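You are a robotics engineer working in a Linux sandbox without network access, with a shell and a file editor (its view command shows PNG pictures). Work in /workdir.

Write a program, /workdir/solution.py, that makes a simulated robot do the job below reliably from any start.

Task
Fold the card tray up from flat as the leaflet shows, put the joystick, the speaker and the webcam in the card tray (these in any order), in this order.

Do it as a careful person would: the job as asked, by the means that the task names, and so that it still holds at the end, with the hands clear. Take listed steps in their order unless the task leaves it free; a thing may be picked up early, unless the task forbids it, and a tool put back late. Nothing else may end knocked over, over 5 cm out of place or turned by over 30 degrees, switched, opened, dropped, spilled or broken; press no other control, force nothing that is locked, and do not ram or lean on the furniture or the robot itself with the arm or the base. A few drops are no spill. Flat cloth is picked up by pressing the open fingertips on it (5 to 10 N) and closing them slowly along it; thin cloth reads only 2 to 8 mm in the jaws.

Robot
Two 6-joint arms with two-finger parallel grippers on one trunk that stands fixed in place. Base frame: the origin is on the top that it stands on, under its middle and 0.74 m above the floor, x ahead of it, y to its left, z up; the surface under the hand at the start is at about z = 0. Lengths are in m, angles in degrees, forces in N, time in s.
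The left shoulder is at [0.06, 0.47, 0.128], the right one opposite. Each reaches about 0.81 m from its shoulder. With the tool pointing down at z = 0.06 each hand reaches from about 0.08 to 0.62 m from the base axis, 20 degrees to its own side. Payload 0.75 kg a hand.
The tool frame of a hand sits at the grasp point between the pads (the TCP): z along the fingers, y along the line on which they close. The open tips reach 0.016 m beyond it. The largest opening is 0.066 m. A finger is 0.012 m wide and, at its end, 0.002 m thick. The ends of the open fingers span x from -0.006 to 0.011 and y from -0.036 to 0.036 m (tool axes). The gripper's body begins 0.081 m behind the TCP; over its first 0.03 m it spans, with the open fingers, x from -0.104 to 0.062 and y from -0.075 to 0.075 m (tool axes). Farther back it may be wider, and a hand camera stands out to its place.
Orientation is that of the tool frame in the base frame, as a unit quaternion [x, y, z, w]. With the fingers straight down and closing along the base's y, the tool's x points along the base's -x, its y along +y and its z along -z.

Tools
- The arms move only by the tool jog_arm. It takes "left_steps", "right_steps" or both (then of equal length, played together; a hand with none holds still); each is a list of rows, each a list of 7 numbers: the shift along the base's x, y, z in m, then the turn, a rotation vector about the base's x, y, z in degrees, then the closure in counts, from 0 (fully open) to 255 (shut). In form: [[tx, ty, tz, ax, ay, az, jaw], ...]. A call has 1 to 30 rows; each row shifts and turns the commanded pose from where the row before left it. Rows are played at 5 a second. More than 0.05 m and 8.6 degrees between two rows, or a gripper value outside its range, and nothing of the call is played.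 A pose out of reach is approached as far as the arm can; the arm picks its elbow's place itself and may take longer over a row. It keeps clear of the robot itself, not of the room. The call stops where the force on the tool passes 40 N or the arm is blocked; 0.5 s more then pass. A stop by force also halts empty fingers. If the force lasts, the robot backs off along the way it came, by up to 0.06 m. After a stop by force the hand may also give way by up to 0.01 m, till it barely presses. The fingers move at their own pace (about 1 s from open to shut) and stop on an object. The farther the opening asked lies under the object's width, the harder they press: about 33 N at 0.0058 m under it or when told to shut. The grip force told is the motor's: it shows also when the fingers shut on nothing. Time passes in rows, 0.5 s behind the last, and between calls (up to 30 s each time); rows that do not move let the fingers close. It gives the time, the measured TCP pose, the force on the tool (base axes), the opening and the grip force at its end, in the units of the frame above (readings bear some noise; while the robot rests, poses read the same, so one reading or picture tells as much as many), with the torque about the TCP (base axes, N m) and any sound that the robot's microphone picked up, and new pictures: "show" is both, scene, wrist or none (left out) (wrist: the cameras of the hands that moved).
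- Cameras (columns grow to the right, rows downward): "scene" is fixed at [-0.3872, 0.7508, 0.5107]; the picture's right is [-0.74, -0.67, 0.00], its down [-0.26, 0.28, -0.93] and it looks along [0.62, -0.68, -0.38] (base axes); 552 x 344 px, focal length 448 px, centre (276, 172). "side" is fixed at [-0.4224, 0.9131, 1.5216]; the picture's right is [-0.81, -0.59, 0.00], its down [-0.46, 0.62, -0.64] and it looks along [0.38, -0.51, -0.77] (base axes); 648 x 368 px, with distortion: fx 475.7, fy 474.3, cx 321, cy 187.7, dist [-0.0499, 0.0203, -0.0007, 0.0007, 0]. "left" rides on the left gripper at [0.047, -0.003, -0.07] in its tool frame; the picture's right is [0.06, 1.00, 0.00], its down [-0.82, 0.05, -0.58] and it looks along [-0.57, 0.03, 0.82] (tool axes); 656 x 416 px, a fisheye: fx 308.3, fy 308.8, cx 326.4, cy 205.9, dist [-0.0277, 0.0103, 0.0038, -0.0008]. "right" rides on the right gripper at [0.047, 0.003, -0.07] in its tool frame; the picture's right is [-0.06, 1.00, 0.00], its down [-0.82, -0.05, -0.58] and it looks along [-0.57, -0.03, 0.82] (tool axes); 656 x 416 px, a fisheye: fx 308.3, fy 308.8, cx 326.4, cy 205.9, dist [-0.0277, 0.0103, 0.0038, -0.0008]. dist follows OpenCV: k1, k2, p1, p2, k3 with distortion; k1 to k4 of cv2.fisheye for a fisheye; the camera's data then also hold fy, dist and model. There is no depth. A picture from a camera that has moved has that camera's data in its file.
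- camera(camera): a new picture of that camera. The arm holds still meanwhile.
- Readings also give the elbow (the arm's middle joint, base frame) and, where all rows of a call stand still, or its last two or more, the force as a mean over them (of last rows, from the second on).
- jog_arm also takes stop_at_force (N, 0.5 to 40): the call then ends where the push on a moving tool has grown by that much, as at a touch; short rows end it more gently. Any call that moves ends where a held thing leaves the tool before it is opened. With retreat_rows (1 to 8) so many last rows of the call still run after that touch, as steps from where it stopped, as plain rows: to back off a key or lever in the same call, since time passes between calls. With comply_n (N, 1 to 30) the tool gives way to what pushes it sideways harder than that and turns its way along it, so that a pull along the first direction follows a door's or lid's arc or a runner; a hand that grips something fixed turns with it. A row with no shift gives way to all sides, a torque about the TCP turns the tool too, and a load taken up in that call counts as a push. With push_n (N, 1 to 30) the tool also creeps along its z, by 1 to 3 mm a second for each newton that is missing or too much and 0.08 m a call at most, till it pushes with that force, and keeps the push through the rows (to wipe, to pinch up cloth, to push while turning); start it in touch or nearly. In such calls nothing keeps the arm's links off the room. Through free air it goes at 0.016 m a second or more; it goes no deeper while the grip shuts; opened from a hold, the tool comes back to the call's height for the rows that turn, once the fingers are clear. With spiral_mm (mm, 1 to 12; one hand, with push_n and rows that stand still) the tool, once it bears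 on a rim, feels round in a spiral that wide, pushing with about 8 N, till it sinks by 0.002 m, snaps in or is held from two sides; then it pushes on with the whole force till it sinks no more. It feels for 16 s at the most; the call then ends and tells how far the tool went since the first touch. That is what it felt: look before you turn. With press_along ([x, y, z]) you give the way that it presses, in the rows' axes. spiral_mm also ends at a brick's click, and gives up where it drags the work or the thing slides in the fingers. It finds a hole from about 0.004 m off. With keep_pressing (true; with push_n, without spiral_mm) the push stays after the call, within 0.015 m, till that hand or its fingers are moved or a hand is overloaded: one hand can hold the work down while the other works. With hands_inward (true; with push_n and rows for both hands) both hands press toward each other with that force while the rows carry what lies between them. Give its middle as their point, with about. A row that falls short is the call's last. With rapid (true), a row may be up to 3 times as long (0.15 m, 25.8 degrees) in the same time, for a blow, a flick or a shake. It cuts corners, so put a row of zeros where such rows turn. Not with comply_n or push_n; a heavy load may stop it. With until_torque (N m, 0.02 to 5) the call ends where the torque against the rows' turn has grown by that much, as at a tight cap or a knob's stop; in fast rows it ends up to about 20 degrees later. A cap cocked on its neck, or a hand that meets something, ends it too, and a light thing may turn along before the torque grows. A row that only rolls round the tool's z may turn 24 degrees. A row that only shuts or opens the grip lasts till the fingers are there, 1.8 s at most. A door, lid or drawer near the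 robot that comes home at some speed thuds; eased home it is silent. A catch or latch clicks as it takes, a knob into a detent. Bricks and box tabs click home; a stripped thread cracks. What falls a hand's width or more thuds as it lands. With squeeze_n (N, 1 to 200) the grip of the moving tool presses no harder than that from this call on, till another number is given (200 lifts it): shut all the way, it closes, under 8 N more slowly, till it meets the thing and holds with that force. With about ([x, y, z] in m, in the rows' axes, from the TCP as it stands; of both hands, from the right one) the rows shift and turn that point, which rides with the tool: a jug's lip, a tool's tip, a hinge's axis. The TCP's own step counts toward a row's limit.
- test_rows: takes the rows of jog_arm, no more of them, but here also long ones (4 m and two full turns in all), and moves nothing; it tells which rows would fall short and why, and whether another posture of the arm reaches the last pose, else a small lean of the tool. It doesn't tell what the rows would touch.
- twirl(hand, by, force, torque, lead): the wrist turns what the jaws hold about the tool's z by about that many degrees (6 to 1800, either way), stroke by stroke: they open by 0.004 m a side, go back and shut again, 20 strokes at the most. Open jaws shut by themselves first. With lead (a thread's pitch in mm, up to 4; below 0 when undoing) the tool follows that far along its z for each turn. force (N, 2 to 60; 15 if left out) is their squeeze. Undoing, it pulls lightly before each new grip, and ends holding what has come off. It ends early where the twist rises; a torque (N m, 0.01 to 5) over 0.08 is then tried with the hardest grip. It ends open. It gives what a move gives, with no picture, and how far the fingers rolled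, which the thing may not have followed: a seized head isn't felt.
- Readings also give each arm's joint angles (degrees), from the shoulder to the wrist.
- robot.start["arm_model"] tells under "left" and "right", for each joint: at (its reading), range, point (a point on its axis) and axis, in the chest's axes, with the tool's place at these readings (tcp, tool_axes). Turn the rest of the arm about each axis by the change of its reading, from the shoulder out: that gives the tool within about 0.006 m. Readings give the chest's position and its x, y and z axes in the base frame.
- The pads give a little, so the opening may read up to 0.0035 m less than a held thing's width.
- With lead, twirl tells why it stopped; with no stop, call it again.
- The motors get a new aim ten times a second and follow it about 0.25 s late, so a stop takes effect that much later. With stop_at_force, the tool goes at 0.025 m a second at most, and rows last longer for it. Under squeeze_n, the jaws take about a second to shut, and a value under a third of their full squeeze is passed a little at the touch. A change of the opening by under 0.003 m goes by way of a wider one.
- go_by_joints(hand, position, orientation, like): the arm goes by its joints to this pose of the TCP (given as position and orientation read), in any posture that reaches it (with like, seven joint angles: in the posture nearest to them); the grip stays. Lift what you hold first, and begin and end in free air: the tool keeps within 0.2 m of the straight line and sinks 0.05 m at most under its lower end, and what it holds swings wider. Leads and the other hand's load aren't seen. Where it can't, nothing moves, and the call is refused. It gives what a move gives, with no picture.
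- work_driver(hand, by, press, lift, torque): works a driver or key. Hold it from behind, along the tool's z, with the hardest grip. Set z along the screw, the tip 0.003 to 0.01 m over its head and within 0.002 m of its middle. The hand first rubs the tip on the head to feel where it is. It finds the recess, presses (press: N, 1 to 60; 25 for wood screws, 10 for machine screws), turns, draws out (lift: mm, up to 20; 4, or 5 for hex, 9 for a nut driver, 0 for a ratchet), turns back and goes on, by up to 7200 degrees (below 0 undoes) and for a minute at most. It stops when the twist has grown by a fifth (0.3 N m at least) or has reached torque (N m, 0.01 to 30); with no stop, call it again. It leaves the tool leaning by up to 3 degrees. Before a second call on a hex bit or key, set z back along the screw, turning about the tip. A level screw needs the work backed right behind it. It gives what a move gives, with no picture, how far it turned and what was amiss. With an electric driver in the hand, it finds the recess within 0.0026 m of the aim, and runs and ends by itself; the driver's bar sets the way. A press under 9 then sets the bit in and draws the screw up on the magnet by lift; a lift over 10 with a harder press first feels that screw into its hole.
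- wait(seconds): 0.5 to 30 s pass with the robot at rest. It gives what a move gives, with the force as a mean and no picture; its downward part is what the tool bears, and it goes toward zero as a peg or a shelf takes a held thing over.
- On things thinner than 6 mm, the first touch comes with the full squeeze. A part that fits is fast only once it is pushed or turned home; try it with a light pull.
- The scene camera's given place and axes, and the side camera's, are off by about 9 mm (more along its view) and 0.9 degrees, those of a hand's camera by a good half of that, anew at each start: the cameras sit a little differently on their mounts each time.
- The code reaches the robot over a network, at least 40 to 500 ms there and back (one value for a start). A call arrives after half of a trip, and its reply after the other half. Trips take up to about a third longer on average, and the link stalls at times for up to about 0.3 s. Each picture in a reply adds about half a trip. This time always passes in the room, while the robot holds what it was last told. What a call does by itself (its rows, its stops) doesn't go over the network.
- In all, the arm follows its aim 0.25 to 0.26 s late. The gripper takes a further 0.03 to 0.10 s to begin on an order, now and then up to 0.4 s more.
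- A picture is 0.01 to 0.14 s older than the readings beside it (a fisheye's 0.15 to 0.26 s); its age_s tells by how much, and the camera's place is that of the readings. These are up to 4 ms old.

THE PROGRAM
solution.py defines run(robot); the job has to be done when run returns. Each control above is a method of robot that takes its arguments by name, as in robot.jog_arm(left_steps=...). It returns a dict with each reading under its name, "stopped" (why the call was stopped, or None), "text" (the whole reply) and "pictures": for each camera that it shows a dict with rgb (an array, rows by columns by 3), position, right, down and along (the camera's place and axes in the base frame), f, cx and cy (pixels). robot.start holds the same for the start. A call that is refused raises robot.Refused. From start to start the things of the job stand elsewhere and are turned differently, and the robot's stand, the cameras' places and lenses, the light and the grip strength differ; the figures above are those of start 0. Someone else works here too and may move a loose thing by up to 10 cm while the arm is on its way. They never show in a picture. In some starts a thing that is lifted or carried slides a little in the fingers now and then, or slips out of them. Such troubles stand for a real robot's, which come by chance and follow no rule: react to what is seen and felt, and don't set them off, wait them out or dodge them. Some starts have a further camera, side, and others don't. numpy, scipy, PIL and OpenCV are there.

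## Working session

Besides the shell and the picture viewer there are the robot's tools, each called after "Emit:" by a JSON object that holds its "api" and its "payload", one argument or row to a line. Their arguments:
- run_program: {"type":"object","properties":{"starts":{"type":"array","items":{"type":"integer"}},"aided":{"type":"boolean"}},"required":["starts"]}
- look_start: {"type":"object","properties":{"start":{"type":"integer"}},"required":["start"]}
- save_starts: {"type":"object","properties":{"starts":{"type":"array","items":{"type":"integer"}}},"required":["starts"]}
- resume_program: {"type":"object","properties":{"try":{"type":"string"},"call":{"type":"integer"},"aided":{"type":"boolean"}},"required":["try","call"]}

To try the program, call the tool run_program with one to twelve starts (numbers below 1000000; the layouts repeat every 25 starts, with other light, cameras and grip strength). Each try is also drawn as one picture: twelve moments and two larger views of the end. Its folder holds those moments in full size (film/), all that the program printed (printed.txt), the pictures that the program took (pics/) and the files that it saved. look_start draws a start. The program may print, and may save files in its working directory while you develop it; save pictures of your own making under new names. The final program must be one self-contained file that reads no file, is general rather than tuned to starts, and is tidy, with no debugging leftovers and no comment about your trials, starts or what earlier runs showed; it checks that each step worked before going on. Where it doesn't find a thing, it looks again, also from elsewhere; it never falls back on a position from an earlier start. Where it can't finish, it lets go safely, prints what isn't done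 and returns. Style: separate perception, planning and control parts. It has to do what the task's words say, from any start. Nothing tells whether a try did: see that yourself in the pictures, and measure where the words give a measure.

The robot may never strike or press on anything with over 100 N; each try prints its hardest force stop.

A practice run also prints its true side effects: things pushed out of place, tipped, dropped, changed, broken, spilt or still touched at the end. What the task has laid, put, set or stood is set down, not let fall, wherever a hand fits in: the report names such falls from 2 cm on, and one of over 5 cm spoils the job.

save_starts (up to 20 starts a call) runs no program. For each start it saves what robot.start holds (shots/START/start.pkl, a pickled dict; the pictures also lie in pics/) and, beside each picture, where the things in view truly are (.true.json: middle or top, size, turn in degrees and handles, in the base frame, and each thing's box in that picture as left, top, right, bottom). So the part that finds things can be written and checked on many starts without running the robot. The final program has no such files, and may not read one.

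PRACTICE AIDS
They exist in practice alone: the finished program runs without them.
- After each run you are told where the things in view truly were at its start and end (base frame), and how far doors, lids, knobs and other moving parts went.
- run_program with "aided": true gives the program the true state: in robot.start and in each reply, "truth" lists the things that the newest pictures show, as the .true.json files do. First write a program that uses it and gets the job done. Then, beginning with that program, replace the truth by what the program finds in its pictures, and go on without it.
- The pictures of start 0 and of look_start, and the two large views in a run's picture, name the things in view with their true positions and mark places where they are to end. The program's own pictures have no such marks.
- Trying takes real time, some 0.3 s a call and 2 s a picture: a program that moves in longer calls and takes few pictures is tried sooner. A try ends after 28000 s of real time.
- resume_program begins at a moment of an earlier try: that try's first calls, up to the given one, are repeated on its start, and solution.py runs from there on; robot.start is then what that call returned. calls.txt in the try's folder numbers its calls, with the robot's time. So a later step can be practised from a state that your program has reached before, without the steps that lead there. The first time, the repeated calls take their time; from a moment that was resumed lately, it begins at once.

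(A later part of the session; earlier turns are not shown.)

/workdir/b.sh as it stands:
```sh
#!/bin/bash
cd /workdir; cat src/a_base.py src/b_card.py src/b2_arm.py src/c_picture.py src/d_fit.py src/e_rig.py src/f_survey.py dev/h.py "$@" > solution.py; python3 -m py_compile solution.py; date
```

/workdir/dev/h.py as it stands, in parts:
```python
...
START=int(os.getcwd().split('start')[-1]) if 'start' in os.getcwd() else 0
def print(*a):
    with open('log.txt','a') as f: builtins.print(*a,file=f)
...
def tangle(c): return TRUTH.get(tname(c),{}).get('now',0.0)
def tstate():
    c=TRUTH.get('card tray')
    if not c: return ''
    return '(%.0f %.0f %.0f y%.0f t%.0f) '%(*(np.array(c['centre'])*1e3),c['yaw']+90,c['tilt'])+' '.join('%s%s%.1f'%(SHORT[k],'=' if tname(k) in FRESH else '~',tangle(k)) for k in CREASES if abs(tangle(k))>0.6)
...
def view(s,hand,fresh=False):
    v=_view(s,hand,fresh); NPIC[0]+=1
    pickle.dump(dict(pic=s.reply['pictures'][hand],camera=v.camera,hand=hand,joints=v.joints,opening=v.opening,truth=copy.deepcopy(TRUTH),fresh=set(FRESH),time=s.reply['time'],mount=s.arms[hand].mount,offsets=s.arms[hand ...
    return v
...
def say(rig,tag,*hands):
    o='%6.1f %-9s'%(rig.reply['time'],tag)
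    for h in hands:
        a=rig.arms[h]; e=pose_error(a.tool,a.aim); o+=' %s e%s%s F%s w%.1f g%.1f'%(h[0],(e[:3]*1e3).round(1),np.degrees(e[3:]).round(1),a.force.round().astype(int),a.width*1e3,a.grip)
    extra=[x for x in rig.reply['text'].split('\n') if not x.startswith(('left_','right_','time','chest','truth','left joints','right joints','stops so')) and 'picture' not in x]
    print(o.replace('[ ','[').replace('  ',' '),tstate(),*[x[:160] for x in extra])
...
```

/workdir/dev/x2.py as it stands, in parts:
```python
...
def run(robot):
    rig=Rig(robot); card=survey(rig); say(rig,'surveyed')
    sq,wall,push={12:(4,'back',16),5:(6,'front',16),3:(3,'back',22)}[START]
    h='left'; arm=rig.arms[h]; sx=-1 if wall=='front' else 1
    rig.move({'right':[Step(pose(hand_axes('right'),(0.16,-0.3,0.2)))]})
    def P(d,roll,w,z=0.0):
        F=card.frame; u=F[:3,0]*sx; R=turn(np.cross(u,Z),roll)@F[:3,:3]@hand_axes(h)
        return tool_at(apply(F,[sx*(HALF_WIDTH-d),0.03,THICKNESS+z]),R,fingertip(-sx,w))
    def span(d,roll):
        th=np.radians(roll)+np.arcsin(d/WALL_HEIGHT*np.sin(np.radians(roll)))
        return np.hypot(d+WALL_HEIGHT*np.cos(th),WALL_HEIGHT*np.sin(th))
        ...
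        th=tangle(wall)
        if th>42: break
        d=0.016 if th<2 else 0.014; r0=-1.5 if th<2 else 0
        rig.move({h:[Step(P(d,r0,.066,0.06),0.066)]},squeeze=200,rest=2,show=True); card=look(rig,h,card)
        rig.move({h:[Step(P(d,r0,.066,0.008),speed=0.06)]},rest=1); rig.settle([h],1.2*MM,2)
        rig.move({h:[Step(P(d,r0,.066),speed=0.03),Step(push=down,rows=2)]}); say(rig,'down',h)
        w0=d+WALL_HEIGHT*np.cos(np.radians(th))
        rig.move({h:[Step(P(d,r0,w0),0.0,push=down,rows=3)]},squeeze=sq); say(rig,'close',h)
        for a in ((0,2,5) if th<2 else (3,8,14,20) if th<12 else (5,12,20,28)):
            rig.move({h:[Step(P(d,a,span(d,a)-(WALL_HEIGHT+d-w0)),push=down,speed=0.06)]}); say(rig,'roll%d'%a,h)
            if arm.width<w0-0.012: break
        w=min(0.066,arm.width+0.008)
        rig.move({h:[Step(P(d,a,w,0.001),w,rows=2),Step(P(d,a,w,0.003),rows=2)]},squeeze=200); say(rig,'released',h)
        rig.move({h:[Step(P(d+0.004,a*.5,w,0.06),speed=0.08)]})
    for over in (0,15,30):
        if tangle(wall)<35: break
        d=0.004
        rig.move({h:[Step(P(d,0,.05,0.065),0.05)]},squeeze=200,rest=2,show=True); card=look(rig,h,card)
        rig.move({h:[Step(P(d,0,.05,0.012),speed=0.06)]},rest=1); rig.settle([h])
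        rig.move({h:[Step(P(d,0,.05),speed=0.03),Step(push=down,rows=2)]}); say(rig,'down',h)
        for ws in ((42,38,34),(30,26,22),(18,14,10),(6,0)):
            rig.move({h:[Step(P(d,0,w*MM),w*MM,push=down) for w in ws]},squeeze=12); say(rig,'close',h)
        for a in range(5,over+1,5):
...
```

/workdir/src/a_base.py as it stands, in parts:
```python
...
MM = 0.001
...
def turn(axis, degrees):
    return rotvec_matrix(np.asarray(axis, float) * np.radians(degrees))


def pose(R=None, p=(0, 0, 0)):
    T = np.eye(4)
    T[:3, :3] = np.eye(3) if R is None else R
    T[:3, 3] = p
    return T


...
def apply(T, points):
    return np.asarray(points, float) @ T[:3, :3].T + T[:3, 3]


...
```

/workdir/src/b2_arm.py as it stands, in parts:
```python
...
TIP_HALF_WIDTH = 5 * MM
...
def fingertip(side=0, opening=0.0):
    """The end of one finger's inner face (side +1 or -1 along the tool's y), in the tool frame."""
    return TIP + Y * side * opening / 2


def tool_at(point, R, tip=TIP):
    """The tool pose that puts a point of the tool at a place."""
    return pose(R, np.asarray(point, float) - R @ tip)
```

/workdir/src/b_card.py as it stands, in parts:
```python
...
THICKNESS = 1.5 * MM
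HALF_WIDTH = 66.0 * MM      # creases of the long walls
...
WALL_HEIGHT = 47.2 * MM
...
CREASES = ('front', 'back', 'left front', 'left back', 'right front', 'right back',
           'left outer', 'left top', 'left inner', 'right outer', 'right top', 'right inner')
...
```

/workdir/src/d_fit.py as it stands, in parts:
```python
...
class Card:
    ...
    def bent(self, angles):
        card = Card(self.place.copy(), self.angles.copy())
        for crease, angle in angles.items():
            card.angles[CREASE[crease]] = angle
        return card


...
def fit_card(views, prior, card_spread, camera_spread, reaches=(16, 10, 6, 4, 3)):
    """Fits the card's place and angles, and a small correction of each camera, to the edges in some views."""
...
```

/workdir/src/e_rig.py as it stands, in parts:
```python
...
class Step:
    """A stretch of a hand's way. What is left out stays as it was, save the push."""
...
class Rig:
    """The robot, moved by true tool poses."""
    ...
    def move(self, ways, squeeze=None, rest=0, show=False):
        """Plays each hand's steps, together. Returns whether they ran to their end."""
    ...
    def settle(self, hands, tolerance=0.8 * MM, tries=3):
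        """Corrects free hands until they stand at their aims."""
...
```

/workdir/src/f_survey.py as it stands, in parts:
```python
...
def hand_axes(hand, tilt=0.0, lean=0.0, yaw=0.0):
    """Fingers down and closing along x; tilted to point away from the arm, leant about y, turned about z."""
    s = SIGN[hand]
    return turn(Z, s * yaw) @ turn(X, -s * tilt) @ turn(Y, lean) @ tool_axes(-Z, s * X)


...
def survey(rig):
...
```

```bash
cd /workdir; for s in 12 5; do tail -n +15 runs/015_start$s/log.txt | grep -v look | cut -c1-150; done
```

```text
 35.4 down   l e[-0.5 -1.2 0. ][-0.3 0.1 0.2] F[-1 1 16] w65.5 g0.1 (182 60 1 y3 t0) 
 36.9 close   l e[-0.4 -1.2 -0. ][-0.2 0.2 0.2] F[3 -3 11] w62.6 g5.4 (182 60 1 y3 t0) 
 37.9 roll0   l e[-0.4 -1.2 -0.2][-0.2 0.5 0.3] F[4 -8 12] w62.6 g5.7 (182 60 1 y3 t0) b=2.0
 38.8 roll2   l e[-0.3 -1.2 -0.3][-0.3 0.7 0.3] F[4 -4 12] w62.7 g5.7 (182 60 1 y3 t0) b=4.3
 40.4 roll5   l e[-5.8 -2. -0.7][-0.2 0.8 0. ] F[1 -4 13] w51.6 g0.5 (182 60 1 y3 t0) 
 42.1 released l e[-0.5 -1. -0.8][0.2 0.2 0.2] F[1 -1 -3] w60.0 g0.0 (182 61 1 y3 t0) 
 51.6 down   l e[-2.9 -0.1 0.3][0.2 -0.4 -0.2] F[4 -2 20] w65.7 g0.1 (182 61 1 y3 t0) 
 53.5 close   l e[-1.7 0.1 0.3][0.3 -0.2 0. ] F[5 -2 14] w65.2 g3.0 (182 61 1 y3 t0) 
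 54.5 roll0   l e[-1.6 0.2 0. ][0.1 0.2 0.3] F[4 -4 15] w65.2 g2.7 (182 61 1 y3 t0) 
 56.0 roll2   l e[-8.1 -0.2 -0.3][0.3 0.5 -0. ] F[0 0 15] w52.2 g0.1 (182 61 1 y3 t0) 
 57.1 roll5   l e[-13.2 -1.1 -1.3][0.8 1.2 -0.3] F[-2 -2 16] w39.5 g0.9 (183 61 1 y3 t0) 
 58.7 released l e[-1.4 -0.9 -2.2][0.3 -0.2 -0. ] F[1 -2 -3] w48.1 g0.1 (184 61 1 y3 t0) 
 66.8 down   l e[-0.3 0.8 0. ][-0.3 0.1 -0.1] F[2 -2 18] w66.0 g0.0 (184 61 1 y3 t0) 
 68.7 close   l e[-0.2 0.8 -0.2][-0.4 0.2 -0. ] F[5 -6 13] w63.3 g3.7 (184 61 1 y3 t0) 
 69.7 roll0   l e[-0.1 0.8 -0. ][-0.5 0.3 0. ] F[4 -4 14] w63.3 g2.9 (184 61 1 y3 t0) b=2.5
 70.7 roll2   l e[-0.2 0.6 -0.1][-0.5 0.2 0. ] F[4 -5 13] w63.1 g2.6 (184 61 1 y3 t0) b=5.2
 72.2 roll5   l e[-5.3 0.2 -0.5][-0.3 0.6 -0.1] F[1 -3 14] w52.1 g0.0 (184 61 1 y3 t0) 
 73.9 released l e[-1.5 1.7 -2. ][0.2 0.1 -0.1] F[1 3 -3] w59.8 g0.1 (183 62 1 y3 t0) 
 80.8 down   l e[-0.6 2. -0.2][0.3 0.4 -0. ] F[0 -1 23] w65.9 g0.1 (183 61 1 y3 t0) 
 82.2 close   l e[-0.1 2.3 -0.3][0.3 0.4 0.1] F[2 -1 16] w62.8 g2.4 (184 61 1 y3 t0) 
 83.2 roll0   l e[0.1 2.1 -0.2][0.5 0.6 -0. ] F[3 -1 16] w62.8 g2.7 (184 61 1 y3 t0) b=2.4
 84.2 roll2   l e[0.1 2. -0.2][0.1 0.6 -0. ] F[3 -2 17] w62.7 g3.1 (184 61 1 y3 t0) b=5.0
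 85.3 roll5   l e[-0.5 2. -0. ][0.1 0.4 0.1] F[3 -2 17] w61.4 g0.0 (184 61 1 y3 t0) 
 86.9 released l e[0.2 -1.9 2. ][0.1 0.1 -0.3] F[-3 4 -2] w66.0 g0.1 (183 61 1 y3 t0) 
 96.4 down   l e[-0.9 0.5 0. ][-0.3 0.3 0.4] F[5 -6 15] w65.6 g0.1 (183 61 1 y3 t0) 
 98.3 close   l e[-0.7 0.5 -0. ][-0.2 0.4 0.7] F[5 -8 9] w63.8 g2.0 (183 61 1 y3 t0) 
 99.4 roll0   l e[-0.3 0.7 -0.1][-0.2 0.4 0.8] F[6 -7 9] w63.7 g1.9 (183 61 1 y3 t0) b=2.2
 100.4 roll2   l e[-0.2 0.8 -0.1][-0.7 0.6 0.8] F[6 -8 9] w63.7 g2.1 (183 61 1 y3 t0) b=4.4
 102.0 roll5   l e[-6.9 0.2 -0.6][-0.3 0.8 0.4] F[1 -2 6] w49.2 g0.0 (184 62 1 y3 t0) b=0.9
 103.6 released l e[-0.9 0.7 -0.3][0.1 0.2 0.3] F[0 2 -5] w57.4 g0.1 (183 63 1 y3 t0) b=0.9
 113.1 down   l e[-1. -1.6 -0.2][0.1 0.4 0.1] F[1 -2 20] w66.3 g0.1 (183 63 1 y3 t0) b=0.9
 115.0 close   l e[-0.5 -1.7 -0.1][0.1 0.3 0.2] F[5 -6 13] w63.5 g3.0 (183 63 1 y3 t0) b=1.1
 116.0 roll0   l e[-0.5 -1.5 -0. ][-0.3 0.4 0.2] F[5 -5 14] w63.5 g2.6 (183 63 1 y3 t0) b=3.0
 117.0 roll2   l e[-0.3 -1.7 0. ][-0.3 0.5 0.2] F[4 -7 12] w63.5 g2.7 (183 63 1 y3 t0) b=5.5
 118.1 roll5   l e[-0.4 -1.5 -0.5][-0.1 0.9 0.5] F[5 -5 13] w63.5 g2.8 (183 63 1 y3 t0) b=8.8
 119.7 released l e[0.7 -1.3 -1.1][0.2 0.2 0.2] F[0 1 -3] w66.1 g0.1 (183 64 1 y3 t0) 
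 123.0 end    (183 64 1 y3 t0) 
 30.7 down   l e[0.8 1.3 0.4][-0.2 -0.1 -0. ] F[0 0 21] w65.6 g0.1 (165 62 1 y0 t0) 
 31.9 close   l e[-1.5 1.4 -0.1][-0. 0. 0.] F[-2 5 19] w63.9 g4.2 (164 62 1 y0 t0) 
 33.2 roll0   l e[-1.2 1.4 0.3][0.2 -0.1 -0.2] F[-3 6 12] w62.8 g5.4 (164 62 1 y0 t0) f=1.9
 34.0 roll2   l e[-1.4 1.5 -0.1][0.3 -0.4 -0.3] F[-3 5 10] w62.8 g5.3 (164 62 1 y0 t0) f=4.1
 34.7 roll5   l e[-1.2 1.5 -0.3][0.3 -0.7 -0.4] F[-3 8 17] w62.9 g4.7 (164 62 1 y0 t0) f=7.8
 36.1 released l e[-1. -0. -1.8][0.1 -0.3 -0. ] F[0 1 -4] w66.1 g0.0 (164 62 1 y0 t0) 
 41.9 down   l e[-0.1 1.4 0.1][0.4 -0.1 0.2] F[1 0 21] w65.7 g0.1 (164 62 1 y0 t0) 
 43.1 close   l e[-2.4 1.2 0.1][0.3 0. 0. ] F[-3 4 19] w63.8 g3.9 (163 61 1 y0 t0) 
 44.4 roll0   l e[-1.8 1.4 0.1][0.5 -0.1 0.1] F[-2 4 14] w62.7 g6.0 (163 61 1 y0 t0) f=1.9
 45.2 roll2   l e[-1.5 1.3 -0.1][0.5 -0.1 0. ] F[-3 6 12] w62.3 g5.4 (163 61 1 y0 t0) f=4.6
 46.0 roll5   l e[-1.5 1.1 -0.1][0.7 -0.3 -0.1] F[-5 9 20] w62.6 g5.1 (163 61 1 y0 t0) f=8.3
 47.4 released l e[-1.6 -0.5 -1.6][0.4 -0.1 0.1] F[0 1 -4] w65.7 g0.0 (163 61 1 y0 t0) 
 53.2 down   l e[-0.3 0.2 0.2][0.1 -0.1 0.1] F[1 -2 21] w65.5 g0.1 (163 61 1 y0 t0) 
 54.4 close   l e[-1.2 0.3 0.1][0.1 0. -0. ] F[-2 2 18] w61.9 g8.0 (162 61 1 y0 t0) 
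 55.1 roll0   l e[-1.  0.6 -0. ][0.2 0.1 -0.2] F[-3 3 11] w61.6 g7.7 (162 61 1 y0 t0) f=2.1
 55.9 roll2   l e[-1.1 0.4 -0.1][0.3 -0.4 -0.1] F[-3 3 9] w61.6 g7.5 (162 61 1 y0 t0) f=4.3
 56.6 roll5   l e[-1.  0.4 -0. ][0.2 -0.2 -0.1] F[-3 6 17] w61.6 g6.9 (162 61 1 y0 t0) f=8.3
 58.0 released l e[-1.3 -0.7 -1.3][0.3 0.1 0.1] F[1 -3 -3] w65.8 g0.0 (162 61 1 y0 t0) 
 65.0 down   l e[1.3 0.1 0.2][-0.3 0.1 0.4] F[-1 -1 19] w65.7 g0.0 (162 61 1 y0 t0) 
 66.2 close   l e[0.2 0.1 0.2][-0.1 0.1 0.3] F[-2 0 20] w63.8 g4.3 (162 61 1 y0 t0) 
 66.9 roll0   l e[0.2 0.4 0.2][-0.2 0.  0.1] F[-1 2 13] w63.8 g4.8 (162 61 1 y0 t0) f=2.0
 67.7 roll2   l e[0.4 0.7 0.4][-0.1 0.  0. ] F[-2 5 10] w63.9 g4.6 (162 61 1 y0 t0) f=4.6
 69.0 roll5   l e[6.8 0.5 -0.6][-0. -0.3 -0.1] F[0 3 14] w49.7 g0.1 (162 61 1 y0 t0) f=0.8
 70.4 released l e[0.5 -1.3 -1.1][-0.1 0.1 0.1] F[0 -4 -3] w57.6 g0.1 (162 61 1 y0 t0) f=0.8
 76.4 down   l e[0.6 0. 0.2][0.2 -0.1 0.2] F[1 0 23] w65.8 g0.0 (162 61 1 y0 t0) f=0.8
 78.0 close   l e[-0.6 -0.  0.1][0.1 0. 0. ] F[-2 2 19] w63.3 g6.2 (161 61 1 y0 t0) f=0.8
 78.8 roll0   l e[-0.7 0.3 0.1][0.2 -0.1 0.1] F[-2 3 13] w63.3 g6.5 (161 61 1 y0 t0) f=2.7
 79.7 roll2   l e[-0.6 0.2 0.3][0.2 -0.1 0.2] F[-2 5 13] w63.3 g6.0 (161 61 1 y0 t0) f=5.4
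 80.5 roll5   l e[-0.7 0.1 0.1][0.3 -0.3 -0. ] F[-4 8 17] w63.2 g5.5 (161 61 1 y0 t0) f=9.1
 81.8 released l e[-0.2 -0.7 -1.7][0.4 0.1 0.2] F[1 -2 -5] w65.7 g0.1 (161 61 1 y0 t0) 
 87.8 down   l e[0.3 2.6 0.1][0.9 -0.1 0.1] F[2 2 20] w65.5 g0.1 (161 61 1 y0 t0) 
 89.0 close   l e[-2.3 2.3 0.1][0.9 0.1 0.1] F[-3 6 20] w62.7 g6.4 (159 60 1 y0 t0) 
 89.8 roll0   l e[-2.1 2.6 0. ][1. -0.  0.1] F[-3 6 11] w62.7 g6.8 (159 60 1 y0 t0) f=2.0
 90.5 roll2   l e[-2.2 2.3 0.1][0.9 -0.1 0.1] F[-2 7 11] w62.5 g6.1 (159 60 1 y0 t0) f=4.7
 91.3 roll5   l e[-2.1 2.5 -0.1][1. -0.2 -0. ] F[-4 10 18] w62.1 g5.6 (159 60 1 y0 t0) f=8.7
 92.7 released l e[-1.4 -1.4 0.5][0.7 0. -0.1] F[0 1 -4] w65.8 g0.0 (159 60 1 y0 t0) 
 95.5 end    (159 60 1 y0 t0) 
```

```bash
cd /workdir
sed -i "s/12:(4,'back',16),5:(6,'front',16)/12:(13,'back',24),5:(9,'front',22)/; s/for a in ((0,2,5) if th<2 else (3,8,14,20) if th<12 else (5,12,20,28))/for a in ((0,4,9,14,19,24,30) if th<2 else (5,12,20,30))/; s/for over in (0,15,30)/for over in (0,15,30)/" dev/x2.py; ./b.sh dev/x2.py
```

```text
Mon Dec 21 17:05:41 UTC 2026
```

Emit:
{"api": "run_program", "payload": {
  "starts": [12,5],
  "aided": true
}}

```text
start 12: the program ran to its end; ended at 123 s after 71 calls; force stops 0; side effects: none; picture: runs/016_start12/film.png
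truly, at the start (base frame, m): card tray middle [0.182, 0.06, 0.001], turned -87.0 degrees; joystick middle [0.115, -0.256, 0.02], turned -65.0 degrees; card tray inside top [0.186, 0.06, 0.002], turned -87.0 degrees; speaker middle [0.173, -0.229, 0.014], turned -65.0 degrees; webcam middle [0.234, -0.2, 0.018], turned -65.0 degrees; purple plug middle [0.536, 0.501, 0.007], turned 90.0 degrees; purple plug middle [0.536, 0.559, 0.007], turned 90.0 degrees; purple lead middle [0.648, 0.53, 0.003]; kit parts tray middle [0.169, -0.231, 0.006], turned -65.0 degrees; white plug middle [0.536, 0.733, 0.007], turned 90.0 degrees; folding leaflet middle [0.422, 0.121, 0.133], turned -92.0 degrees; yellow lead middle [0.648, 0.646, 0.003]; wiring chart middle [0.286, 0.82, 0.133], turned 90.0 degrees; card tray left back ear middle [0.263, 0.187, 0.001], turned to 0.0 degrees (shut 90.0, open 0.0); card tray left inner wall middle [0.172, 0.23, 0.001], turned to 0.0 degrees (shut 90.0, open 0.0); white plug middle [0.536, 0.791, 0.007], turned 90.0 degrees
truly, at the end (base frame, m): card tray middle [0.198, 0.061, 0.001], turned -88.0 degrees; joystick middle [0.115, -0.256, 0.02], turned -65.0 degrees; card tray inside top [0.202, 0.061, 0.002], turned -88.0 degrees; speaker middle [0.173, -0.229, 0.014], turned -65.0 degrees; webcam middle [0.234, -0.2, 0.018], turned -65.0 degrees; card tray back wall middle [0.288, 0.065, 0.001], turned to 0.8 degrees (shut 90.0, open 0.0); card tray left outer wall middle [0.193, 0.18, 0.001], turned to 0.3 degrees (shut 90.0, open 0.0); card tray left back ear middle [0.281, 0.187, 0.002], turned to 0.4 degrees (shut 90.0, open 0.0); folding leaflet middle [0.422, 0.121, 0.133], turned -92.0 degrees; card tray left wall top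 middle [0.192, 0.206, 0.001], turned to -0.0 degrees (shut 90.0, open 0.0); card tray front wall middle [0.109, 0.057, 0.001], turned to 0.1 degrees (shut 90.0, open 0.0); card tray right outer wall middle [0.204, -0.058, 0.001], turned to 0.2 degrees (shut 90.0, open 0.0); card tray left inner wall middle [0.191, 0.232, 0.001], turned to -0.0 degrees (shut 90.0, open 0.0); card tray right back ear middle [0.292, -0.058, 0.001], turned to 0.0 degrees (shut 90.0, open 0.0); kit parts tray middle [0.169, -0.231, 0.006], turned -65.0 degrees; card tray left front ear middle [0.105, 0.18, 0.001], turned to 0.1 degrees (shut 90.0, open 0.0)
truly, parts that move: card tray left back ear turns from 90 (shut) to 0 (open) degrees: 0 at the start, 0 to 0.4 on the way, 0.4 at the end; card tray left inner wall turns from 90 (shut) to 0 (open) degrees: 0 at the start, 0 to 0 on the way, -0 at the end; card tray left wall top turns from 90 (shut) to 0 (open) degrees: 0 at the start, 0 to 0 on the way, -0 at the end; card tray left outer wall turns from 90 (shut) to 0 (open) degrees: 0 at the start, 0 to 0.3 on the way, 0.3 at the end; card tray left front ear turns from 90 (shut) to 0 (open) degrees: 0 at the start, 0 to 0.2 on the way, 0.1 at the end; card tray right inner wall turns from 90 (shut) to 0 (open) degrees: 0 at the start, 0 to 0 on the way, 0 at the end; card tray right wall top turns from 90 (shut) to 0 (open) degrees: 0 at the start, 0 to 0 on the way, -0 at the end; card tray right outer wall turns from 90 (shut) to 0 (open) degrees: 0 at the start, 0 to 0.3 on the way, 0.2 at the end

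start 5: the program ran to its end; ended at 106 s after 72 calls; force stops 0; side effects: none; picture: runs/016_start5/film.png
truly, at the start (base frame, m): card tray middle [0.165, 0.062, 0.001], turned -90.0 degrees; joystick middle [0.184, -0.221, 0.02], turned 136.0 degrees; card tray inside top [0.169, 0.062, 0.002], turned -90.0 degrees; speaker middle [0.139, -0.267, 0.014], turned 136.0 degrees; webcam middle [0.092, -0.316, 0.018], turned 136.0 degrees; card tray right back ear middle [0.253, -0.06, 0.001], turned to 0.0 degrees (shut 90.0, open 0.0); folding leaflet middle [0.425, 0.086, 0.133], turned -97.0 degrees; card tray back wall middle [0.255, 0.062, 0.001], turned to 0.0 degrees (shut 90.0, open 0.0); card tray right outer wall middle [0.165, -0.057, 0.001], turned to 0.0 degrees (shut 90.0, open 0.0); card tray right wall top middle [0.165, -0.083, 0.001], turned to 0.0 degrees (shut 90.0, open 0.0); card tray right inner wall middle [0.165, -0.109, 0.001], turned to 0.0 degrees (shut 90.0, open 0.0); card tray left back ear middle [0.253, 0.184, 0.001], turned to 0.0 degrees (shut 90.0, open 0.0); card tray right front ear middle [0.077, -0.06, 0.001], turned to 0.0 degrees (shut 90.0, open 0.0); card tray front wall middle [0.075, 0.062, 0.001], turned to 0.0 degrees (shut 90.0, open 0.0); card tray left outer wall middle [0.165, 0.181, 0.001], turned to 0.0 degrees (shut 90.0, open 0.0); card tray left wall top middle [0.165, 0.207, 0.001], turned to 0.0 degrees (shut 90.0, open 0.0)
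truly, at the end (base frame, m): card tray middle [0.16, 0.061, 0.001], turned -90.0 degrees; joystick middle [0.184, -0.221, 0.02], turned 136.0 degrees; card tray inside top [0.164, 0.061, 0.002], turned -90.0 degrees; speaker middle [0.139, -0.267, 0.014], turned 136.0 degrees; webcam middle [0.092, -0.316, 0.018], turned 136.0 degrees; card tray front wall middle [0.072, 0.06, 0.008], turned to 16.6 degrees (shut 90.0, open 0.0); card tray left front ear middle [0.073, 0.183, 0.007], turned to 0.0 degrees (shut 90.0, open 0.0); card tray left outer wall middle [0.16, 0.18, 0.001], turned to 0.1 degrees (shut 90.0, open 0.0); card tray left wall top middle [0.16, 0.206, 0.001], turned to -0.0 degrees (shut 90.0, open 0.0); card tray back wall middle [0.25, 0.061, 0.001], turned to 0.0 degrees (shut 90.0, open 0.0); kit parts tray middle [0.142, -0.264, 0.006], turned 136.0 degrees; card tray left inner wall middle [0.16, 0.231, 0.001], turned to -0.0 degrees (shut 90.0, open 0.0); card tray right front ear middle [0.074, -0.062, 0.007], turned to 0.0 degrees (shut 90.0, open 0.0); card tray right outer wall middle [0.161, -0.059, 0.001], turned to 0.0 degrees (shut 90.0, open 0.0); card tray left back ear middle [0.248, 0.183, 0.001], turned to 0.0 degrees (shut 90.0, open 0.0); card tray right wall top middle [0.161, -0.085, 0.001], turned to -0.0 degrees (shut 90.0, open 0.0)
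truly, parts that move: card tray right back ear turns from 90 (shut) to 0 (open) degrees: 0 at the start, 0 to 0 on the way, 0 at the end; card tray back wall turns from 90 (shut) to 0 (open) degrees: 0 at the start, 0 to 0 on the way, 0 at the end; card tray right outer wall turns from 90 (shut) to 0 (open) degrees: 0 at the start, 0 to 0.1 on the way, 0 at the end; card tray right wall top turns from 90 (shut) to 0 (open) degrees: 0 at the start, 0 to 0 on the way, -0 at the end; card tray right inner wall turns from 90 (shut) to 0 (open) degrees: 0 at the start, 0 to 0 on the way, 0 at the end; card tray left back ear turns from 90 (shut) to 0 (open) degrees: 0 at the start, 0 to 0 on the way, 0 at the end; card tray right front ear turns from 90 (shut) to 0 (open) degrees: 0 at the start, 0 to 0 on the way, 0 at the end; card tray front wall turns from 90 (shut) to 0 (open) degrees: 0 at the start, 0 to 42.7 on the way, 16.6 at the end
```

```bash
cd /workdir; for s in 12 5; do tail -n +15 runs/016_start$s/log.txt | grep -v look | cut -c1-150|head -60; done
```

```text
 35.2 down   l e[0.  1.3 -0.7][-0.  0.4 0.2] F[2 -4 22] w65.9 g0.1 (182 60 1 y3 t0) 
 36.6 close   l e[0.3 1.3 -0.8][0.1 0.5 0.2] F[5 -4 17] w62.2 g11.2 (182 60 1 y3 t0) 
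 37.6 roll0   l e[0.5 1.4 -0.7][0.1 0.5 0.2] F[3 -4 17] w62.2 g11.5 (182 60 1 y3 t0) b=1.8
 39.7 roll4   l e[-12.8 -0.  -1.8][0.6 1.3 -0.1] F[-4 0 17] w32.7 g1.9 (184 60 1 y3 t0) 
 41.3 released l e[0.6 -0.7 0.2][0.  0.1 -0.1] F[2 -1 -4] w40.9 g0.1 (185 60 1 y3 t0) 
 49.6 down   l e[-0.2 0.7 -0.4][-0.  0. -0.2] F[3 -2 25] w65.6 g0.0 (185 60 1 y3 t0) 
 51.0 close   l e[-0.3 0.5 -0.5][0.1 0.1 -0.1] F[4 -5 20] w62.3 g13.0 (185 60 1 y3 t0) b=1.0
 52.0 roll0   l e[-0.2 0.7 -0.7][-0.1 0.4 -0.1] F[4 -6 21] w62.2 g12.5 (185 60 1 y3 t0) b=2.6
 53.1 roll4   l e[-0.2 0.7 -0.6][-0.1 0.8 -0.1] F[4 -5 20] w62.1 g12.6 (185 60 1 y3 t0) b=7.6
 55.3 roll9   l e[-13.7 -0.7 -3.2][0.3 1.5 -0.1] F[-4 -1 22] w32.0 g0.7 (186 60 1 y3 t0) 
 57.0 released l e[1.1 -0.5 -2.5][0.2 -0.1 -0.3] F[0 4 -2] w40.2 g0.0 (188 60 1 y3 t0) 
 66.4 down   l e[0. -0.1 -0.7][-0.1 0.3 -0.2] F[1 -2 25] w66.0 g0.0 (188 60 1 y3 t0) 
 67.9 close   l e[0.3 0.1 -0.5][-0.3 0.1 -0.1] F[5 -7 16] w62.8 g12.2 (188 60 1 y3 t0) 
 69.1 roll0   l e[0.4 0.2 -0.5][-0.7 0.1 0.2] F[4 -6 14] w62.6 g11.6 (188 60 1 y3 t0) b=2.3
 70.1 roll4   l e[0.3 0.5 -0.6][-0.6 0.6 0.3] F[5 -8 16] w62.8 g10.9 (188 60 1 y3 t0) b=7.3
 72.2 roll9   l e[-15.6 -0.8 -3.6][0.1 1.6 -0.4] F[-3 -2 16] w24.7 g1.8 (191 61 1 y3 t0) 
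 73.8 released l e[-0.8 -0.2 -0.3][0.1 0.2 -0.4] F[0 -4 -5] w32.8 g0.0 (192 61 1 y3 t0) 
 83.1 down   l e[-1.4 0. -0.7][-0.1 0. -0.5] F[1 -1 26] w65.4 g0.1 (192 61 1 y3 t0) 
 84.5 close   l e[-1. -0. -0.8][-0.  0. -0.4] F[4 -5 19] w63.4 g13.2 (192 61 1 y3 t0) b=0.7
 85.6 roll0   l e[-0.7 0.3 -0.5][-0.4 0.1 -0.3] F[4 -4 19] w63.2 g13.1 (192 61 1 y3 t0) b=2.4
 86.6 roll4   l e[-0.8 0.4 -0.7][-0.3 0.6 0.1] F[5 -5 20] w63.1 g12.1 (192 61 1 y3 t0) b=7.3
 88.6 roll9   l e[-15.9 -0.9 -3.3][0.2 1.6 -0.3] F[-4 -2 20] w28.3 g1.5 (193 61 1 y3 t0) 
 90.2 released l e[-0.7 -0.4 -3. ][0.4 0.1 -0.4] F[2 1 -5] w36.1 g0.0 (195 61 1 y3 t0) 
 97.2 down   l e[0.1 0.6 -0.9][0.2 0.3 -0.1] F[2 -3 27] w65.9 g0.0 (195 61 1 y3 t0) 
 98.7 close   l e[0.5 0.5 -0.8][0.2 0.3 -0.1] F[3 -2 22] w62.1 g13.0 (196 61 1 y3 t0) 
 99.7 roll0   l e[0.2 0.7 -0.8][-0.  0.2 0.1] F[4 -4 21] w62.0 g13.4 (196 61 1 y3 t0) b=2.5
 100.7 roll4   l e[0.4 0.6 -0.6][-0.1 0.4 0. ] F[5 -4 20] w61.7 g12.7 (196 61 1 y3 t0) b=7.7
 102.8 roll9   l e[-14.1 -0.7 -3.4][0.4 1.6 -0.3] F[-3 2 19] w29.1 g1.5 (197 61 1 y3 t0) 
 104.4 released l e[-0.7 -1.1 -2.4][0.3 0.1 -0.3] F[2 -3 -3] w37.1 g0.1 (198 61 1 y2 t0) 
 113.7 down   l e[-1.1 -0.3 -0.4][0.  0.1 -0. ] F[-2 5 25] w65.8 g0.0 (198 61 1 y2 t0) 
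 115.1 close   l e[-1.1 -0.3 -0.6][0.2 0.3 -0. ] F[2 -2 20] w63.4 g13.4 (198 61 1 y2 t0) 
 116.1 roll0   l e[-0.9 -0.3 -1. ][0.2 0.7 -0. ] F[4 -4 20] w63.4 g12.9 (198 61 1 y2 t0) b=1.7
 117.8 roll4   l e[-8.7 -1.1 -1.5][0.5 1.1 -0.1] F[-1 -2 22] w46.7 g1.5 (198 61 1 y2 t0) b=0.8
 119.4 released l e[0.9 -1.3 -1.2][0.5 0.1 -0.2] F[2 -1 -2] w54.8 g0.0 (198 61 1 y2 t0) b=0.8
 122.6 end    (198 61 1 y2 t0) b=0.8
 30.7 down   l e[-1.3 0.9 0. ][0. 0. -0.] F[1 0 24] w65.7 g0.0 (165 62 1 y0 t0) 
 31.8 close   l e[-3.1 0.8 -0. ][0.1 0.1 -0.2] F[-2 2 24] w64.7 g6.4 (164 62 1 y0 t0) 
 33.1 roll0   l e[-1.6 1. -0.2][0.4 -0.5 -0.3] F[-2 5 15] w61.1 g6.4 (164 62 1 y0 t0) 
 34.4 roll4   l e[5.6 0.9 -1. ][0.2 -0.8 -0. ] F[1 0 19] w46.6 g0.1 (164 62 1 y0 t0) 
 35.8 released l e[-1.1 0.1 -2. ][0.2 -0.1 0.1] F[-1 -1 -3] w54.8 g0.0 (164 62 1 y0 t0) 
 43.5 down   l e[-0.1 0.9 -0.2][0.1 0.3 -0. ] F[-2 -2 26] w65.5 g0.1 (164 62 1 y0 t0) 
 44.7 close   l e[-0.4 0.7 -0. ][0.1 0.1 -0.1] F[-2 5 24] w62.5 g7.8 (164 62 1 y0 t0) 
 45.5 roll0   l e[-0.2 0.9 -0. ][0.2 -0. -0.2] F[-1 3 16] w62.4 g7.8 (164 62 1 y0 t0) f=2.1
 46.2 roll4   l e[-0.1 0.9 -0.4][0.2 -0.4 -0.3] F[-3 5 22] w62.4 g7.2 (164 62 1 y0 t0) f=6.7
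 48.2 roll9   l e[10.8 1. -2.2][0.1 -0.9 -0. ] F[2 4 19] w38.1 g0.6 (163 62 1 y0 t0) 
 49.6 released l e[0.3 -0.1 -1. ][0.1 0.2 -0.1] F[0 1 -3] w46.2 g0.0 (163 62 1 y0 t0) 
 57.4 down   l e[-0.9 0.6 -0.1][0.1 -0.  0. ] F[1 1 24] w65.6 g0.0 (163 62 1 y0 t0) 
 58.6 close   l e[-3.  0.5 -0. ][0.1 0.1 0.1] F[-2 -1 24] w64.3 g6.0 (162 62 1 y0 t0) 
 59.9 roll0   l e[-1.7 0.9 -0.1][0.3 -0.1 -0.4] F[-1 4 15] w61.5 g7.1 (162 62 1 y0 t0) 
 61.3 roll4   l e[4.9 0.8 -1. ][0. -0.8 -0.3] F[0 2 15] w46.9 g0.6 (162 62 1 y0 t0) 
 62.6 released l e[-1.1 -0.5 -0.7][0.3 -0.1 -0.1] F[-2 -2 -3] w54.9 g0.1 (162 62 1 y0 t0) 
 69.5 down   l e[0.9 0.8 -0.1][0.2 -0.  0.3] F[0 -3 26] w65.9 g0.1 (162 62 1 y0 t0) 
 70.7 close   l e[-1.  0.9 -0.1][0.2 0. 0.3] F[-2 2 23] w65.0 g7.2 (162 62 1 y0 t0) 
 71.9 roll0   l e[-0.3 0.9 -0.2][0.1 0. 0.3] F[-2 3 14] w63.3 g9.0 (162 62 1 y0 t0) f=2.1
 72.7 roll4   l e[-0.4 1.1 -0.4][0.3 -0.7 -0.2] F[-3 5 18] w63.3 g8.1 (162 62 1 y0 t0) f=6.3
 74.2 roll9   l e[9.1 1.1 -1.9][0.2 -1.  0. ] F[1 4 20] w43.3 g0.1 (161 61 1 y0 t0) 
 75.6 released l e[0.6 0.4 -2.2][0.3 -0.3 0.1] F[0 -3 -4] w51.5 g0.1 (161 61 1 y0 t0) 
 81.4 down   l e[-0.3 0.5 -0.2][-0.  0.  0.1] F[1 1 23] w65.7 g0.2 (161 61 1 y0 t0) 
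 83.1 close   l e[-1.6 0.5 -0.2][0.1 0.1 -0.2] F[-2 3 24] w63.3 g7.5 (160 61 1 y0 t0) 
 83.9 roll0   l e[-1.3 0.4 -0.3][0.2 -0.2 -0.2] F[-3 4 15] w62.7 g5.9 (160 61 1 y0 t0) f=2.2
 84.6 roll4   l e[-1.4 0.4 -0.4][0.3 -0.7 -0.2] F[-4 5 16] w62.6 g5.7 (160 61 1 y0 t0) f=6.9
 85.6 roll9   l e[-1.3 0.6 -0.6][0.3 -0.8 -0.3] F[-4 7 22] w61.9 g8.2 (160 61 1 y0 t0) f=13.4
 86.6 roll14  l e[-1.3 0.5 -0.8][0.4 -1. -0.5] F[-5 8 23] w61.5 g6.7 (160 61 1 y0 t0) f=19.8
 88.1 roll19  l e[7.4 0.7 -3.6][0.2 -1.5 -0.7] F[-2 2 19] w42.3 g0.0 (160 61 1 y0 t0) f=4.7
 89.5 released l e[0.6 -0.1 -1.3][0.1 -0. -0.1] F[-1 1 -3] w50.6 g0.0 (161 61 1 y0 t0) f=4.7
 95.5 down   l e[0.2 0.2 0. ][0. -0.2 -0. ] F[0 1 24] w65.7 g0.1 (161 61 1 y0 t0) f=4.7
 96.7 close   l e[0.2 0.6 -0.4][0.3 -0.3 -0.2] F[-2 3 24] w61.3 g8.9 (161 61 1 y0 t0) f=5.0
 97.7 roll5   l e[0.  0.4 -0.5][0.3 -0.6 -0.2] F[-3 6 23] w60.7 g8.0 (161 61 1 y0 t0) f=11.2
 98.7 roll12  l e[0.  0.4 -0.4][0.3 -0.9 -0.3] F[-4 7 20] w60.3 g6.2 (161 61 1 y0 t0) f=20.1
 100.1 roll20  l e[0.3 0.3 -0.5][0.1 -1.1 -0.5] F[-6 7 24] w59.3 g7.9 (161 61 1 y0 t0) f=30.5
 101.8 roll30  l e[0.2 0.4 -0.4][0. -1.8 -0.9] F[-7 9 24] w57.3 g6.5 (161 61 1 y0 t0) f=42.7
 103.2 released l e[-1.1 -0.3 -1.7][0.1 -0. -0.1] F[0 1 -3] w65.1 g0.1 (160 61 1 y0 t0) f=16.6
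 106.1 end    (160 61 1 y0 t0) f=16.6
```

```bash
cd /workdir
cat > dev/x3.py <<'E'
def look(rig,hand,card,free=()):
    v=rig.view(hand); sp=np.r_[0.02,0.02,0.1,np.full(12,1e-3)]
    card=card.bent({c:tangle(c) for c in CREASES})
    f=fit_card([v],card,sp,np.r_[[.001]*3,[.005]*3],(25,16,8,4,3)); return f.card
@guarded
def run(robot):
    rig=Rig(robot); card=survey(rig)
    sq,wall,push={12:(8,'front',20),5:(8,'back',20)}[START]
    h='left'; arm=rig.arms[h]; sx=-1 if wall=='front' else 1; tilt=0; yaw=0
    rig.move({'right':[Step(pose(hand_axes('right'),(0.16,-0.3,0.2)))]})
    def P(d,roll,w,z=0.0):
        F=card.frame; u=F[:3,0]*sx; R=turn(np.cross(u,Z),roll)@F[:3,:3]@turn(Z,yaw)@hand_axes(h,tilt)
        return tool_at(apply(F,[sx*(HALF_WIDTH-d),0.03,THICKNESS+z]),R,fingertip(-sx,w)+X*TIP_HALF_WIDTH*np.sign(tilt))
    def span(d,roll):
        th=np.radians(roll)+np.arcsin(d/WALL_HEIGHT*np.sin(np.radians(roll)))
        return np.hypot(d+WALL_HEIGHT*np.cos(th),WALL_HEIGHT*np.sin(th))
    down=-Z*push
    def go(*st,**k): return rig.move({h:list(st)},**k)
    def attempt(kind,top):
        th=tangle(wall); d=0.0165 if th<2 else 0.014; r0=-1.5 if th<2 else 0
        go(Step(P(d,r0,.066,0.05),0.066),squeeze=200,rest=2,show=True); nonlocal card; card=look(rig,h,card)
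        go(Step(P(d,r0,.066,0.008),speed=0.06),rest=1); rig.settle([h],1.2*MM,2)
        go(Step(P(d,r0,.066),speed=0.03),Step(push=down,rows=2))
        w0=d+WALL_HEIGHT*np.cos(np.radians(th))
        go(Step(P(d,r0,w0),0.0,push=down,rows=3),squeeze=sq); o='%-7s set %.1f w %.1f'%(kind,th,arm.width*1e3)
        if kind=='regrip':
            go(Step(P(d,0.5,w0),push=down,rows=3)); o+=' mini %.1f'%tangle(wall)
            go(Step(opening=0.066,push=down,rows=2),Step(P(d,r0,w0),push=down),squeeze=200); o+=' left %.1f'%tangle(wall)
            go(Step(opening=0.0,push=down,rows=2),squeeze=sq); o+=' w %.1f'%(arm.width*1e3)
        if kind=='press': go(Step(P(d,0,w0),push=down,rows=2),Step(P(d,-4,w0),push=down*1.3,rows=3))
        if kind!='fast': go(Step(P(d,0.5,w0),push=down,rows=3)); o+=' at0.5: %.1f'%tangle(wall)
        dw=WALL_HEIGHT+d-w0
        go(*[Step(P(d,a,span(d,a)-dw),push=down) for a in np.linspace(0,top,int(np.ceil(top/(5 if kind=='fast' else 2.5)))+1)[1:]]); a=top
        o+=' top %.1f w %.1f'%(tangle(wall),arm.width*1e3)
        w=min(0.066,arm.width+0.008)
        go(Step(P(d,a,w,0.001),w,rows=2),Step(P(d,a,w,0.003),rows=2),Step(P(d+0.004,a*.5,w,0.05),speed=0.08),squeeze=200)
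        print(o,'->',tstate())
    for rep in range(3):
        for kind in ('fast','regrip','tilt25','press','tilt10'):
            tilt=int(kind[4:]) if kind.startswith('tilt') else 0
            attempt(kind,9)
    tilt=0
    for k in range(7):
        if tangle(wall)>26: break
        attempt('regrip' if tangle(wall)<2 else 'big',20 if tangle(wall)<2 else 32 if tangle(wall)<12 else 42)
    for over in (0,15,30,45):
        if tangle(wall)<24: break
        d=0.004; th=tangle(wall)
        go(Step(P(d,0,.06,0.065),0.06),squeeze=200,rest=2,show=True); card=look(rig,h,card)
        go(Step(P(d,0,.06,0.012),speed=0.06),rest=1); rig.settle([h],1.2*MM,2)
        go(Step(P(d,0,.06),speed=0.03),Step(push=down,rows=2)); say(rig,'down',h)
        r=max(0,55-th)*.8
        for ws in ((56,52,48,44),(40,36,32),(28,24,20),(16,12,8),(4,0)):
            go(*[Step(P(d,r*(60-w)/20*(w>=40)+r*(w<40)*w/40,w*MM),w*MM,push=down) for w in ws],squeeze=15); say(rig,'close',h)
        for a in range(15,over+1,15):
            go(*[Step(P(d,b,0.002),push=down) for b in (a-10,a-5,a)]); say(rig,'over%d'%a,h)
        go(*[Step(P(d,b,0.002),push=down) for b in range(over,-1,-5)]); 
        go(*[Step(P(d,0,w*MM),w*MM,push=down*.5) for w in range(6,56,5)],squeeze=200); say(rig,'released',h)
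        go(Step(P(d+.003,0,.055,0.07),speed=0.08))
    go(Step(P(0.05,0,.05,0.12),0.066),squeeze=200,rest=2,show=True); card=look(rig,h,card); say(rig,'end')
E
./b.sh dev/x3.py
```

```text
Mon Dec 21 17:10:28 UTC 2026
```

Emit:
{"api": "run_program", "payload": {
  "starts": [12,5],
  "aided": true
}}

```text
start 12: the program ran to its end; ended at 408 s after 213 calls; force stops 2, the hardest at 40 N; side effects: none; picture: runs/017_start12/film.png
truly, at the start (base frame, m): card tray middle [0.182, 0.06, 0.001], turned -87.0 degrees; joystick middle [0.115, -0.256, 0.02], turned -65.0 degrees; card tray inside top [0.186, 0.06, 0.002], turned -87.0 degrees; speaker middle [0.173, -0.229, 0.014], turned -65.0 degrees; webcam middle [0.234, -0.2, 0.018], turned -65.0 degrees; purple plug middle [0.536, 0.501, 0.007], turned 90.0 degrees; purple plug middle [0.536, 0.559, 0.007], turned 90.0 degrees; purple lead middle [0.648, 0.53, 0.003]; kit parts tray middle [0.169, -0.231, 0.006], turned -65.0 degrees; white plug middle [0.536, 0.733, 0.007], turned 90.0 degrees; folding leaflet middle [0.422, 0.121, 0.133], turned -92.0 degrees; yellow lead middle [0.648, 0.646, 0.003]; wiring chart middle [0.286, 0.82, 0.133], turned 90.0 degrees; card tray left back ear middle [0.263, 0.187, 0.001], turned to 0.0 degrees (shut 90.0, open 0.0); card tray left inner wall middle [0.172, 0.23, 0.001], turned to 0.0 degrees (shut 90.0, open 0.0); white plug middle [0.536, 0.791, 0.007], turned 90.0 degrees
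truly, at the end (base frame, m): card tray middle [0.253, 0.063, 0.001], turned -93.0 degrees; joystick middle [0.115, -0.258, 0.02], turned -66.0 degrees; card tray inside top [0.257, 0.063, 0.002], turned -93.0 degrees; speaker middle [0.174, -0.232, 0.014], turned -66.0 degrees; webcam middle [0.236, -0.204, 0.018], turned -66.0 degrees; card tray front wall middle [0.165, 0.067, 0.009], turned to 20.0 degrees (shut 90.0, open 0.0); card tray left front ear middle [0.172, 0.189, 0.009], turned to 0.1 degrees (shut 90.0, open 0.0); card tray left outer wall middle [0.259, 0.182, 0.001], turned to 0.1 degrees (shut 90.0, open 0.0); card tray left wall top middle [0.26, 0.208, 0.001], turned to -0.0 degrees (shut 90.0, open 0.0); card tray right front ear middle [0.16, -0.055, 0.009], turned to 0.2 degrees (shut 90.0, open 0.0); kit parts tray middle [0.17, -0.233, 0.006], turned -66.0 degrees; card tray back wall middle [0.342, 0.059, 0.001], turned to -0.2 degrees (shut 90.0, open 0.0); card tray left inner wall middle [0.261, 0.234, 0.001], turned to -0.0 degrees (shut 90.0, open 0.0); card tray right outer wall middle [0.247, -0.056, 0.001], turned to 0.1 degrees (shut 90.0, open 0.0); card tray left back ear middle [0.347, 0.181, 0.001], turned to 0.1 degrees (shut 90.0, open 0.0); card tray right wall top middle [0.246, -0.082, 0.001], turned to 0.0 degrees (shut 90.0, open 0.0)
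truly, parts that move: card tray left back ear turns from 90 (shut) to 0 (open) degrees: 0 at the start, 0 to 0.3 on the way, 0.1 at the end; card tray left inner wall turns from 90 (shut) to 0 (open) degrees: 0 at the start, 0 to 0 on the way, -0 at the end; card tray left wall top turns from 90 (shut) to 0 (open) degrees: 0 at the start, 0 to 0 on the way, -0 at the end; card tray left outer wall turns from 90 (shut) to 0 (open) degrees: 0 at the start, 0 to 0.6 on the way, 0.1 at the end; card tray left front ear turns from 90 (shut) to 0 (open) degrees: 0 at the start, 0 to 0.2 on the way, 0.1 at the end; card tray right inner wall turns from 90 (shut) to 0 (open) degrees: 0 at the start, 0 to 0 on the way, -0 at the end; card tray right wall top turns from 90 (shut) to 0 (open) degrees: 0 at the start, 0 to 0.1 on the way, 0 at the end; card tray right outer wall turns from 90 (shut) to 0 (open) degrees: 0 at the start, 0 to 0.3 on the way, 0.1 at the end

start 5: the program ran to its end; ended at 292 s after 174 calls; force stops 0; side effects: none; picture: runs/017_start5/film.png
truly, at the start (base frame, m): card tray middle [0.165, 0.062, 0.001], turned -90.0 degrees; joystick middle [0.184, -0.221, 0.02], turned 136.0 degrees; card tray inside top [0.169, 0.062, 0.002], turned -90.0 degrees; speaker middle [0.139, -0.267, 0.014], turned 136.0 degrees; webcam middle [0.092, -0.316, 0.018], turned 136.0 degrees; card tray right back ear middle [0.253, -0.06, 0.001], turned to 0.0 degrees (shut 90.0, open 0.0); folding leaflet middle [0.425, 0.086, 0.133], turned -97.0 degrees; card tray back wall middle [0.255, 0.062, 0.001], turned to 0.0 degrees (shut 90.0, open 0.0); card tray right outer wall middle [0.165, -0.057, 0.001], turned to 0.0 degrees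 (shut 90.0, open 0.0); card tray right wall top middle [0.165, -0.083, 0.001], turned to 0.0 degrees (shut 90.0, open 0.0); card tray right inner wall middle [0.165, -0.109, 0.001], turned to 0.0 degrees (shut 90.0, open 0.0); card tray left back ear middle [0.253, 0.184, 0.001], turned to 0.0 degrees (shut 90.0, open 0.0); card tray right front ear middle [0.077, -0.06, 0.001], turned to 0.0 degrees (shut 90.0, open 0.0); card tray front wall middle [0.075, 0.062, 0.001], turned to 0.0 degrees (shut 90.0, open 0.0); card tray left outer wall middle [0.165, 0.181, 0.001], turned to 0.0 degrees (shut 90.0, open 0.0); card tray left wall top middle [0.165, 0.207, 0.001], turned to 0.0 degrees (shut 90.0, open 0.0)
truly, at the end (base frame, m): card tray middle [0.086, 0.081, 0.001], turned -94.0 degrees; joystick middle [0.184, -0.221, 0.02], turned 136.0 degrees; card tray inside top [0.09, 0.08, 0.002], turned -94.0 degrees; speaker middle [0.139, -0.267, 0.014], turned 136.0 degrees; webcam middle [0.092, -0.316, 0.018], turned 136.0 degrees; card tray back wall middle [0.173, 0.075, 0.01], turned to 22.9 degrees (shut 90.0, open 0.0); card tray left back ear middle [0.18, 0.197, 0.01], turned to 0.4 degrees (shut 90.0, open 0.0); card tray left outer wall middle [0.093, 0.2, 0.001], turned to 0.2 degrees (shut 90.0, open 0.0); card tray left wall top middle [0.095, 0.226, 0.001], turned to -0.0 degrees (shut 90.0, open 0.0); card tray right back ear middle [0.164, -0.047, 0.01], turned to 0.3 degrees (shut 90.0, open 0.0); kit parts tray middle [0.142, -0.264, 0.006], turned 136.0 degrees; card tray front wall middle [-0.004, 0.086, 0.001], turned to -0.1 degrees (shut 90.0, open 0.0); card tray left inner wall middle [0.097, 0.251, 0.001], turned to -0.0 degrees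 (shut 90.0, open 0.0); card tray right outer wall middle [0.078, -0.039, 0.001], turned to 0.2 degrees (shut 90.0, open 0.0); card tray left front ear middle [0.006, 0.208, 0.001], turned to 0.3 degrees (shut 90.0, open 0.0); card tray right wall top middle [0.076, -0.064, 0.001], turned to -0.1 degrees (shut 90.0, open 0.0)
truly, parts that move: card tray right back ear turns from 90 (shut) to 0 (open) degrees: 0 at the start, 0 to 0.6 on the way, 0.3 at the end; card tray back wall turns from 90 (shut) to 0 (open) degrees: 0 at the start, -0.2 to 72.9 on the way, 22.9 at the end; card tray right outer wall turns from 90 (shut) to 0 (open) degrees: 0 at the start, 0 to 0.6 on the way, 0.2 at the end; card tray right wall top turns from 90 (shut) to 0 (open) degrees: 0 at the start, -0.1 to 0 on the way, -0.1 at the end; card tray right inner wall turns from 90 (shut) to 0 (open) degrees: 0 at the start, 0 to 0 on the way, 0 at the end; card tray left back ear turns from 90 (shut) to 0 (open) degrees: 0 at the start, 0 to 0.5 on the way, 0.4 at the end; card tray right front ear turns from 90 (shut) to 0 (open) degrees: 0 at the start, 0 to 0 on the way, 0 at the end; card tray front wall turns from 90 (shut) to 0 (open) degrees: 0 at the start, -0.1 to 0.1 on the way, -0.1 at the end
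```

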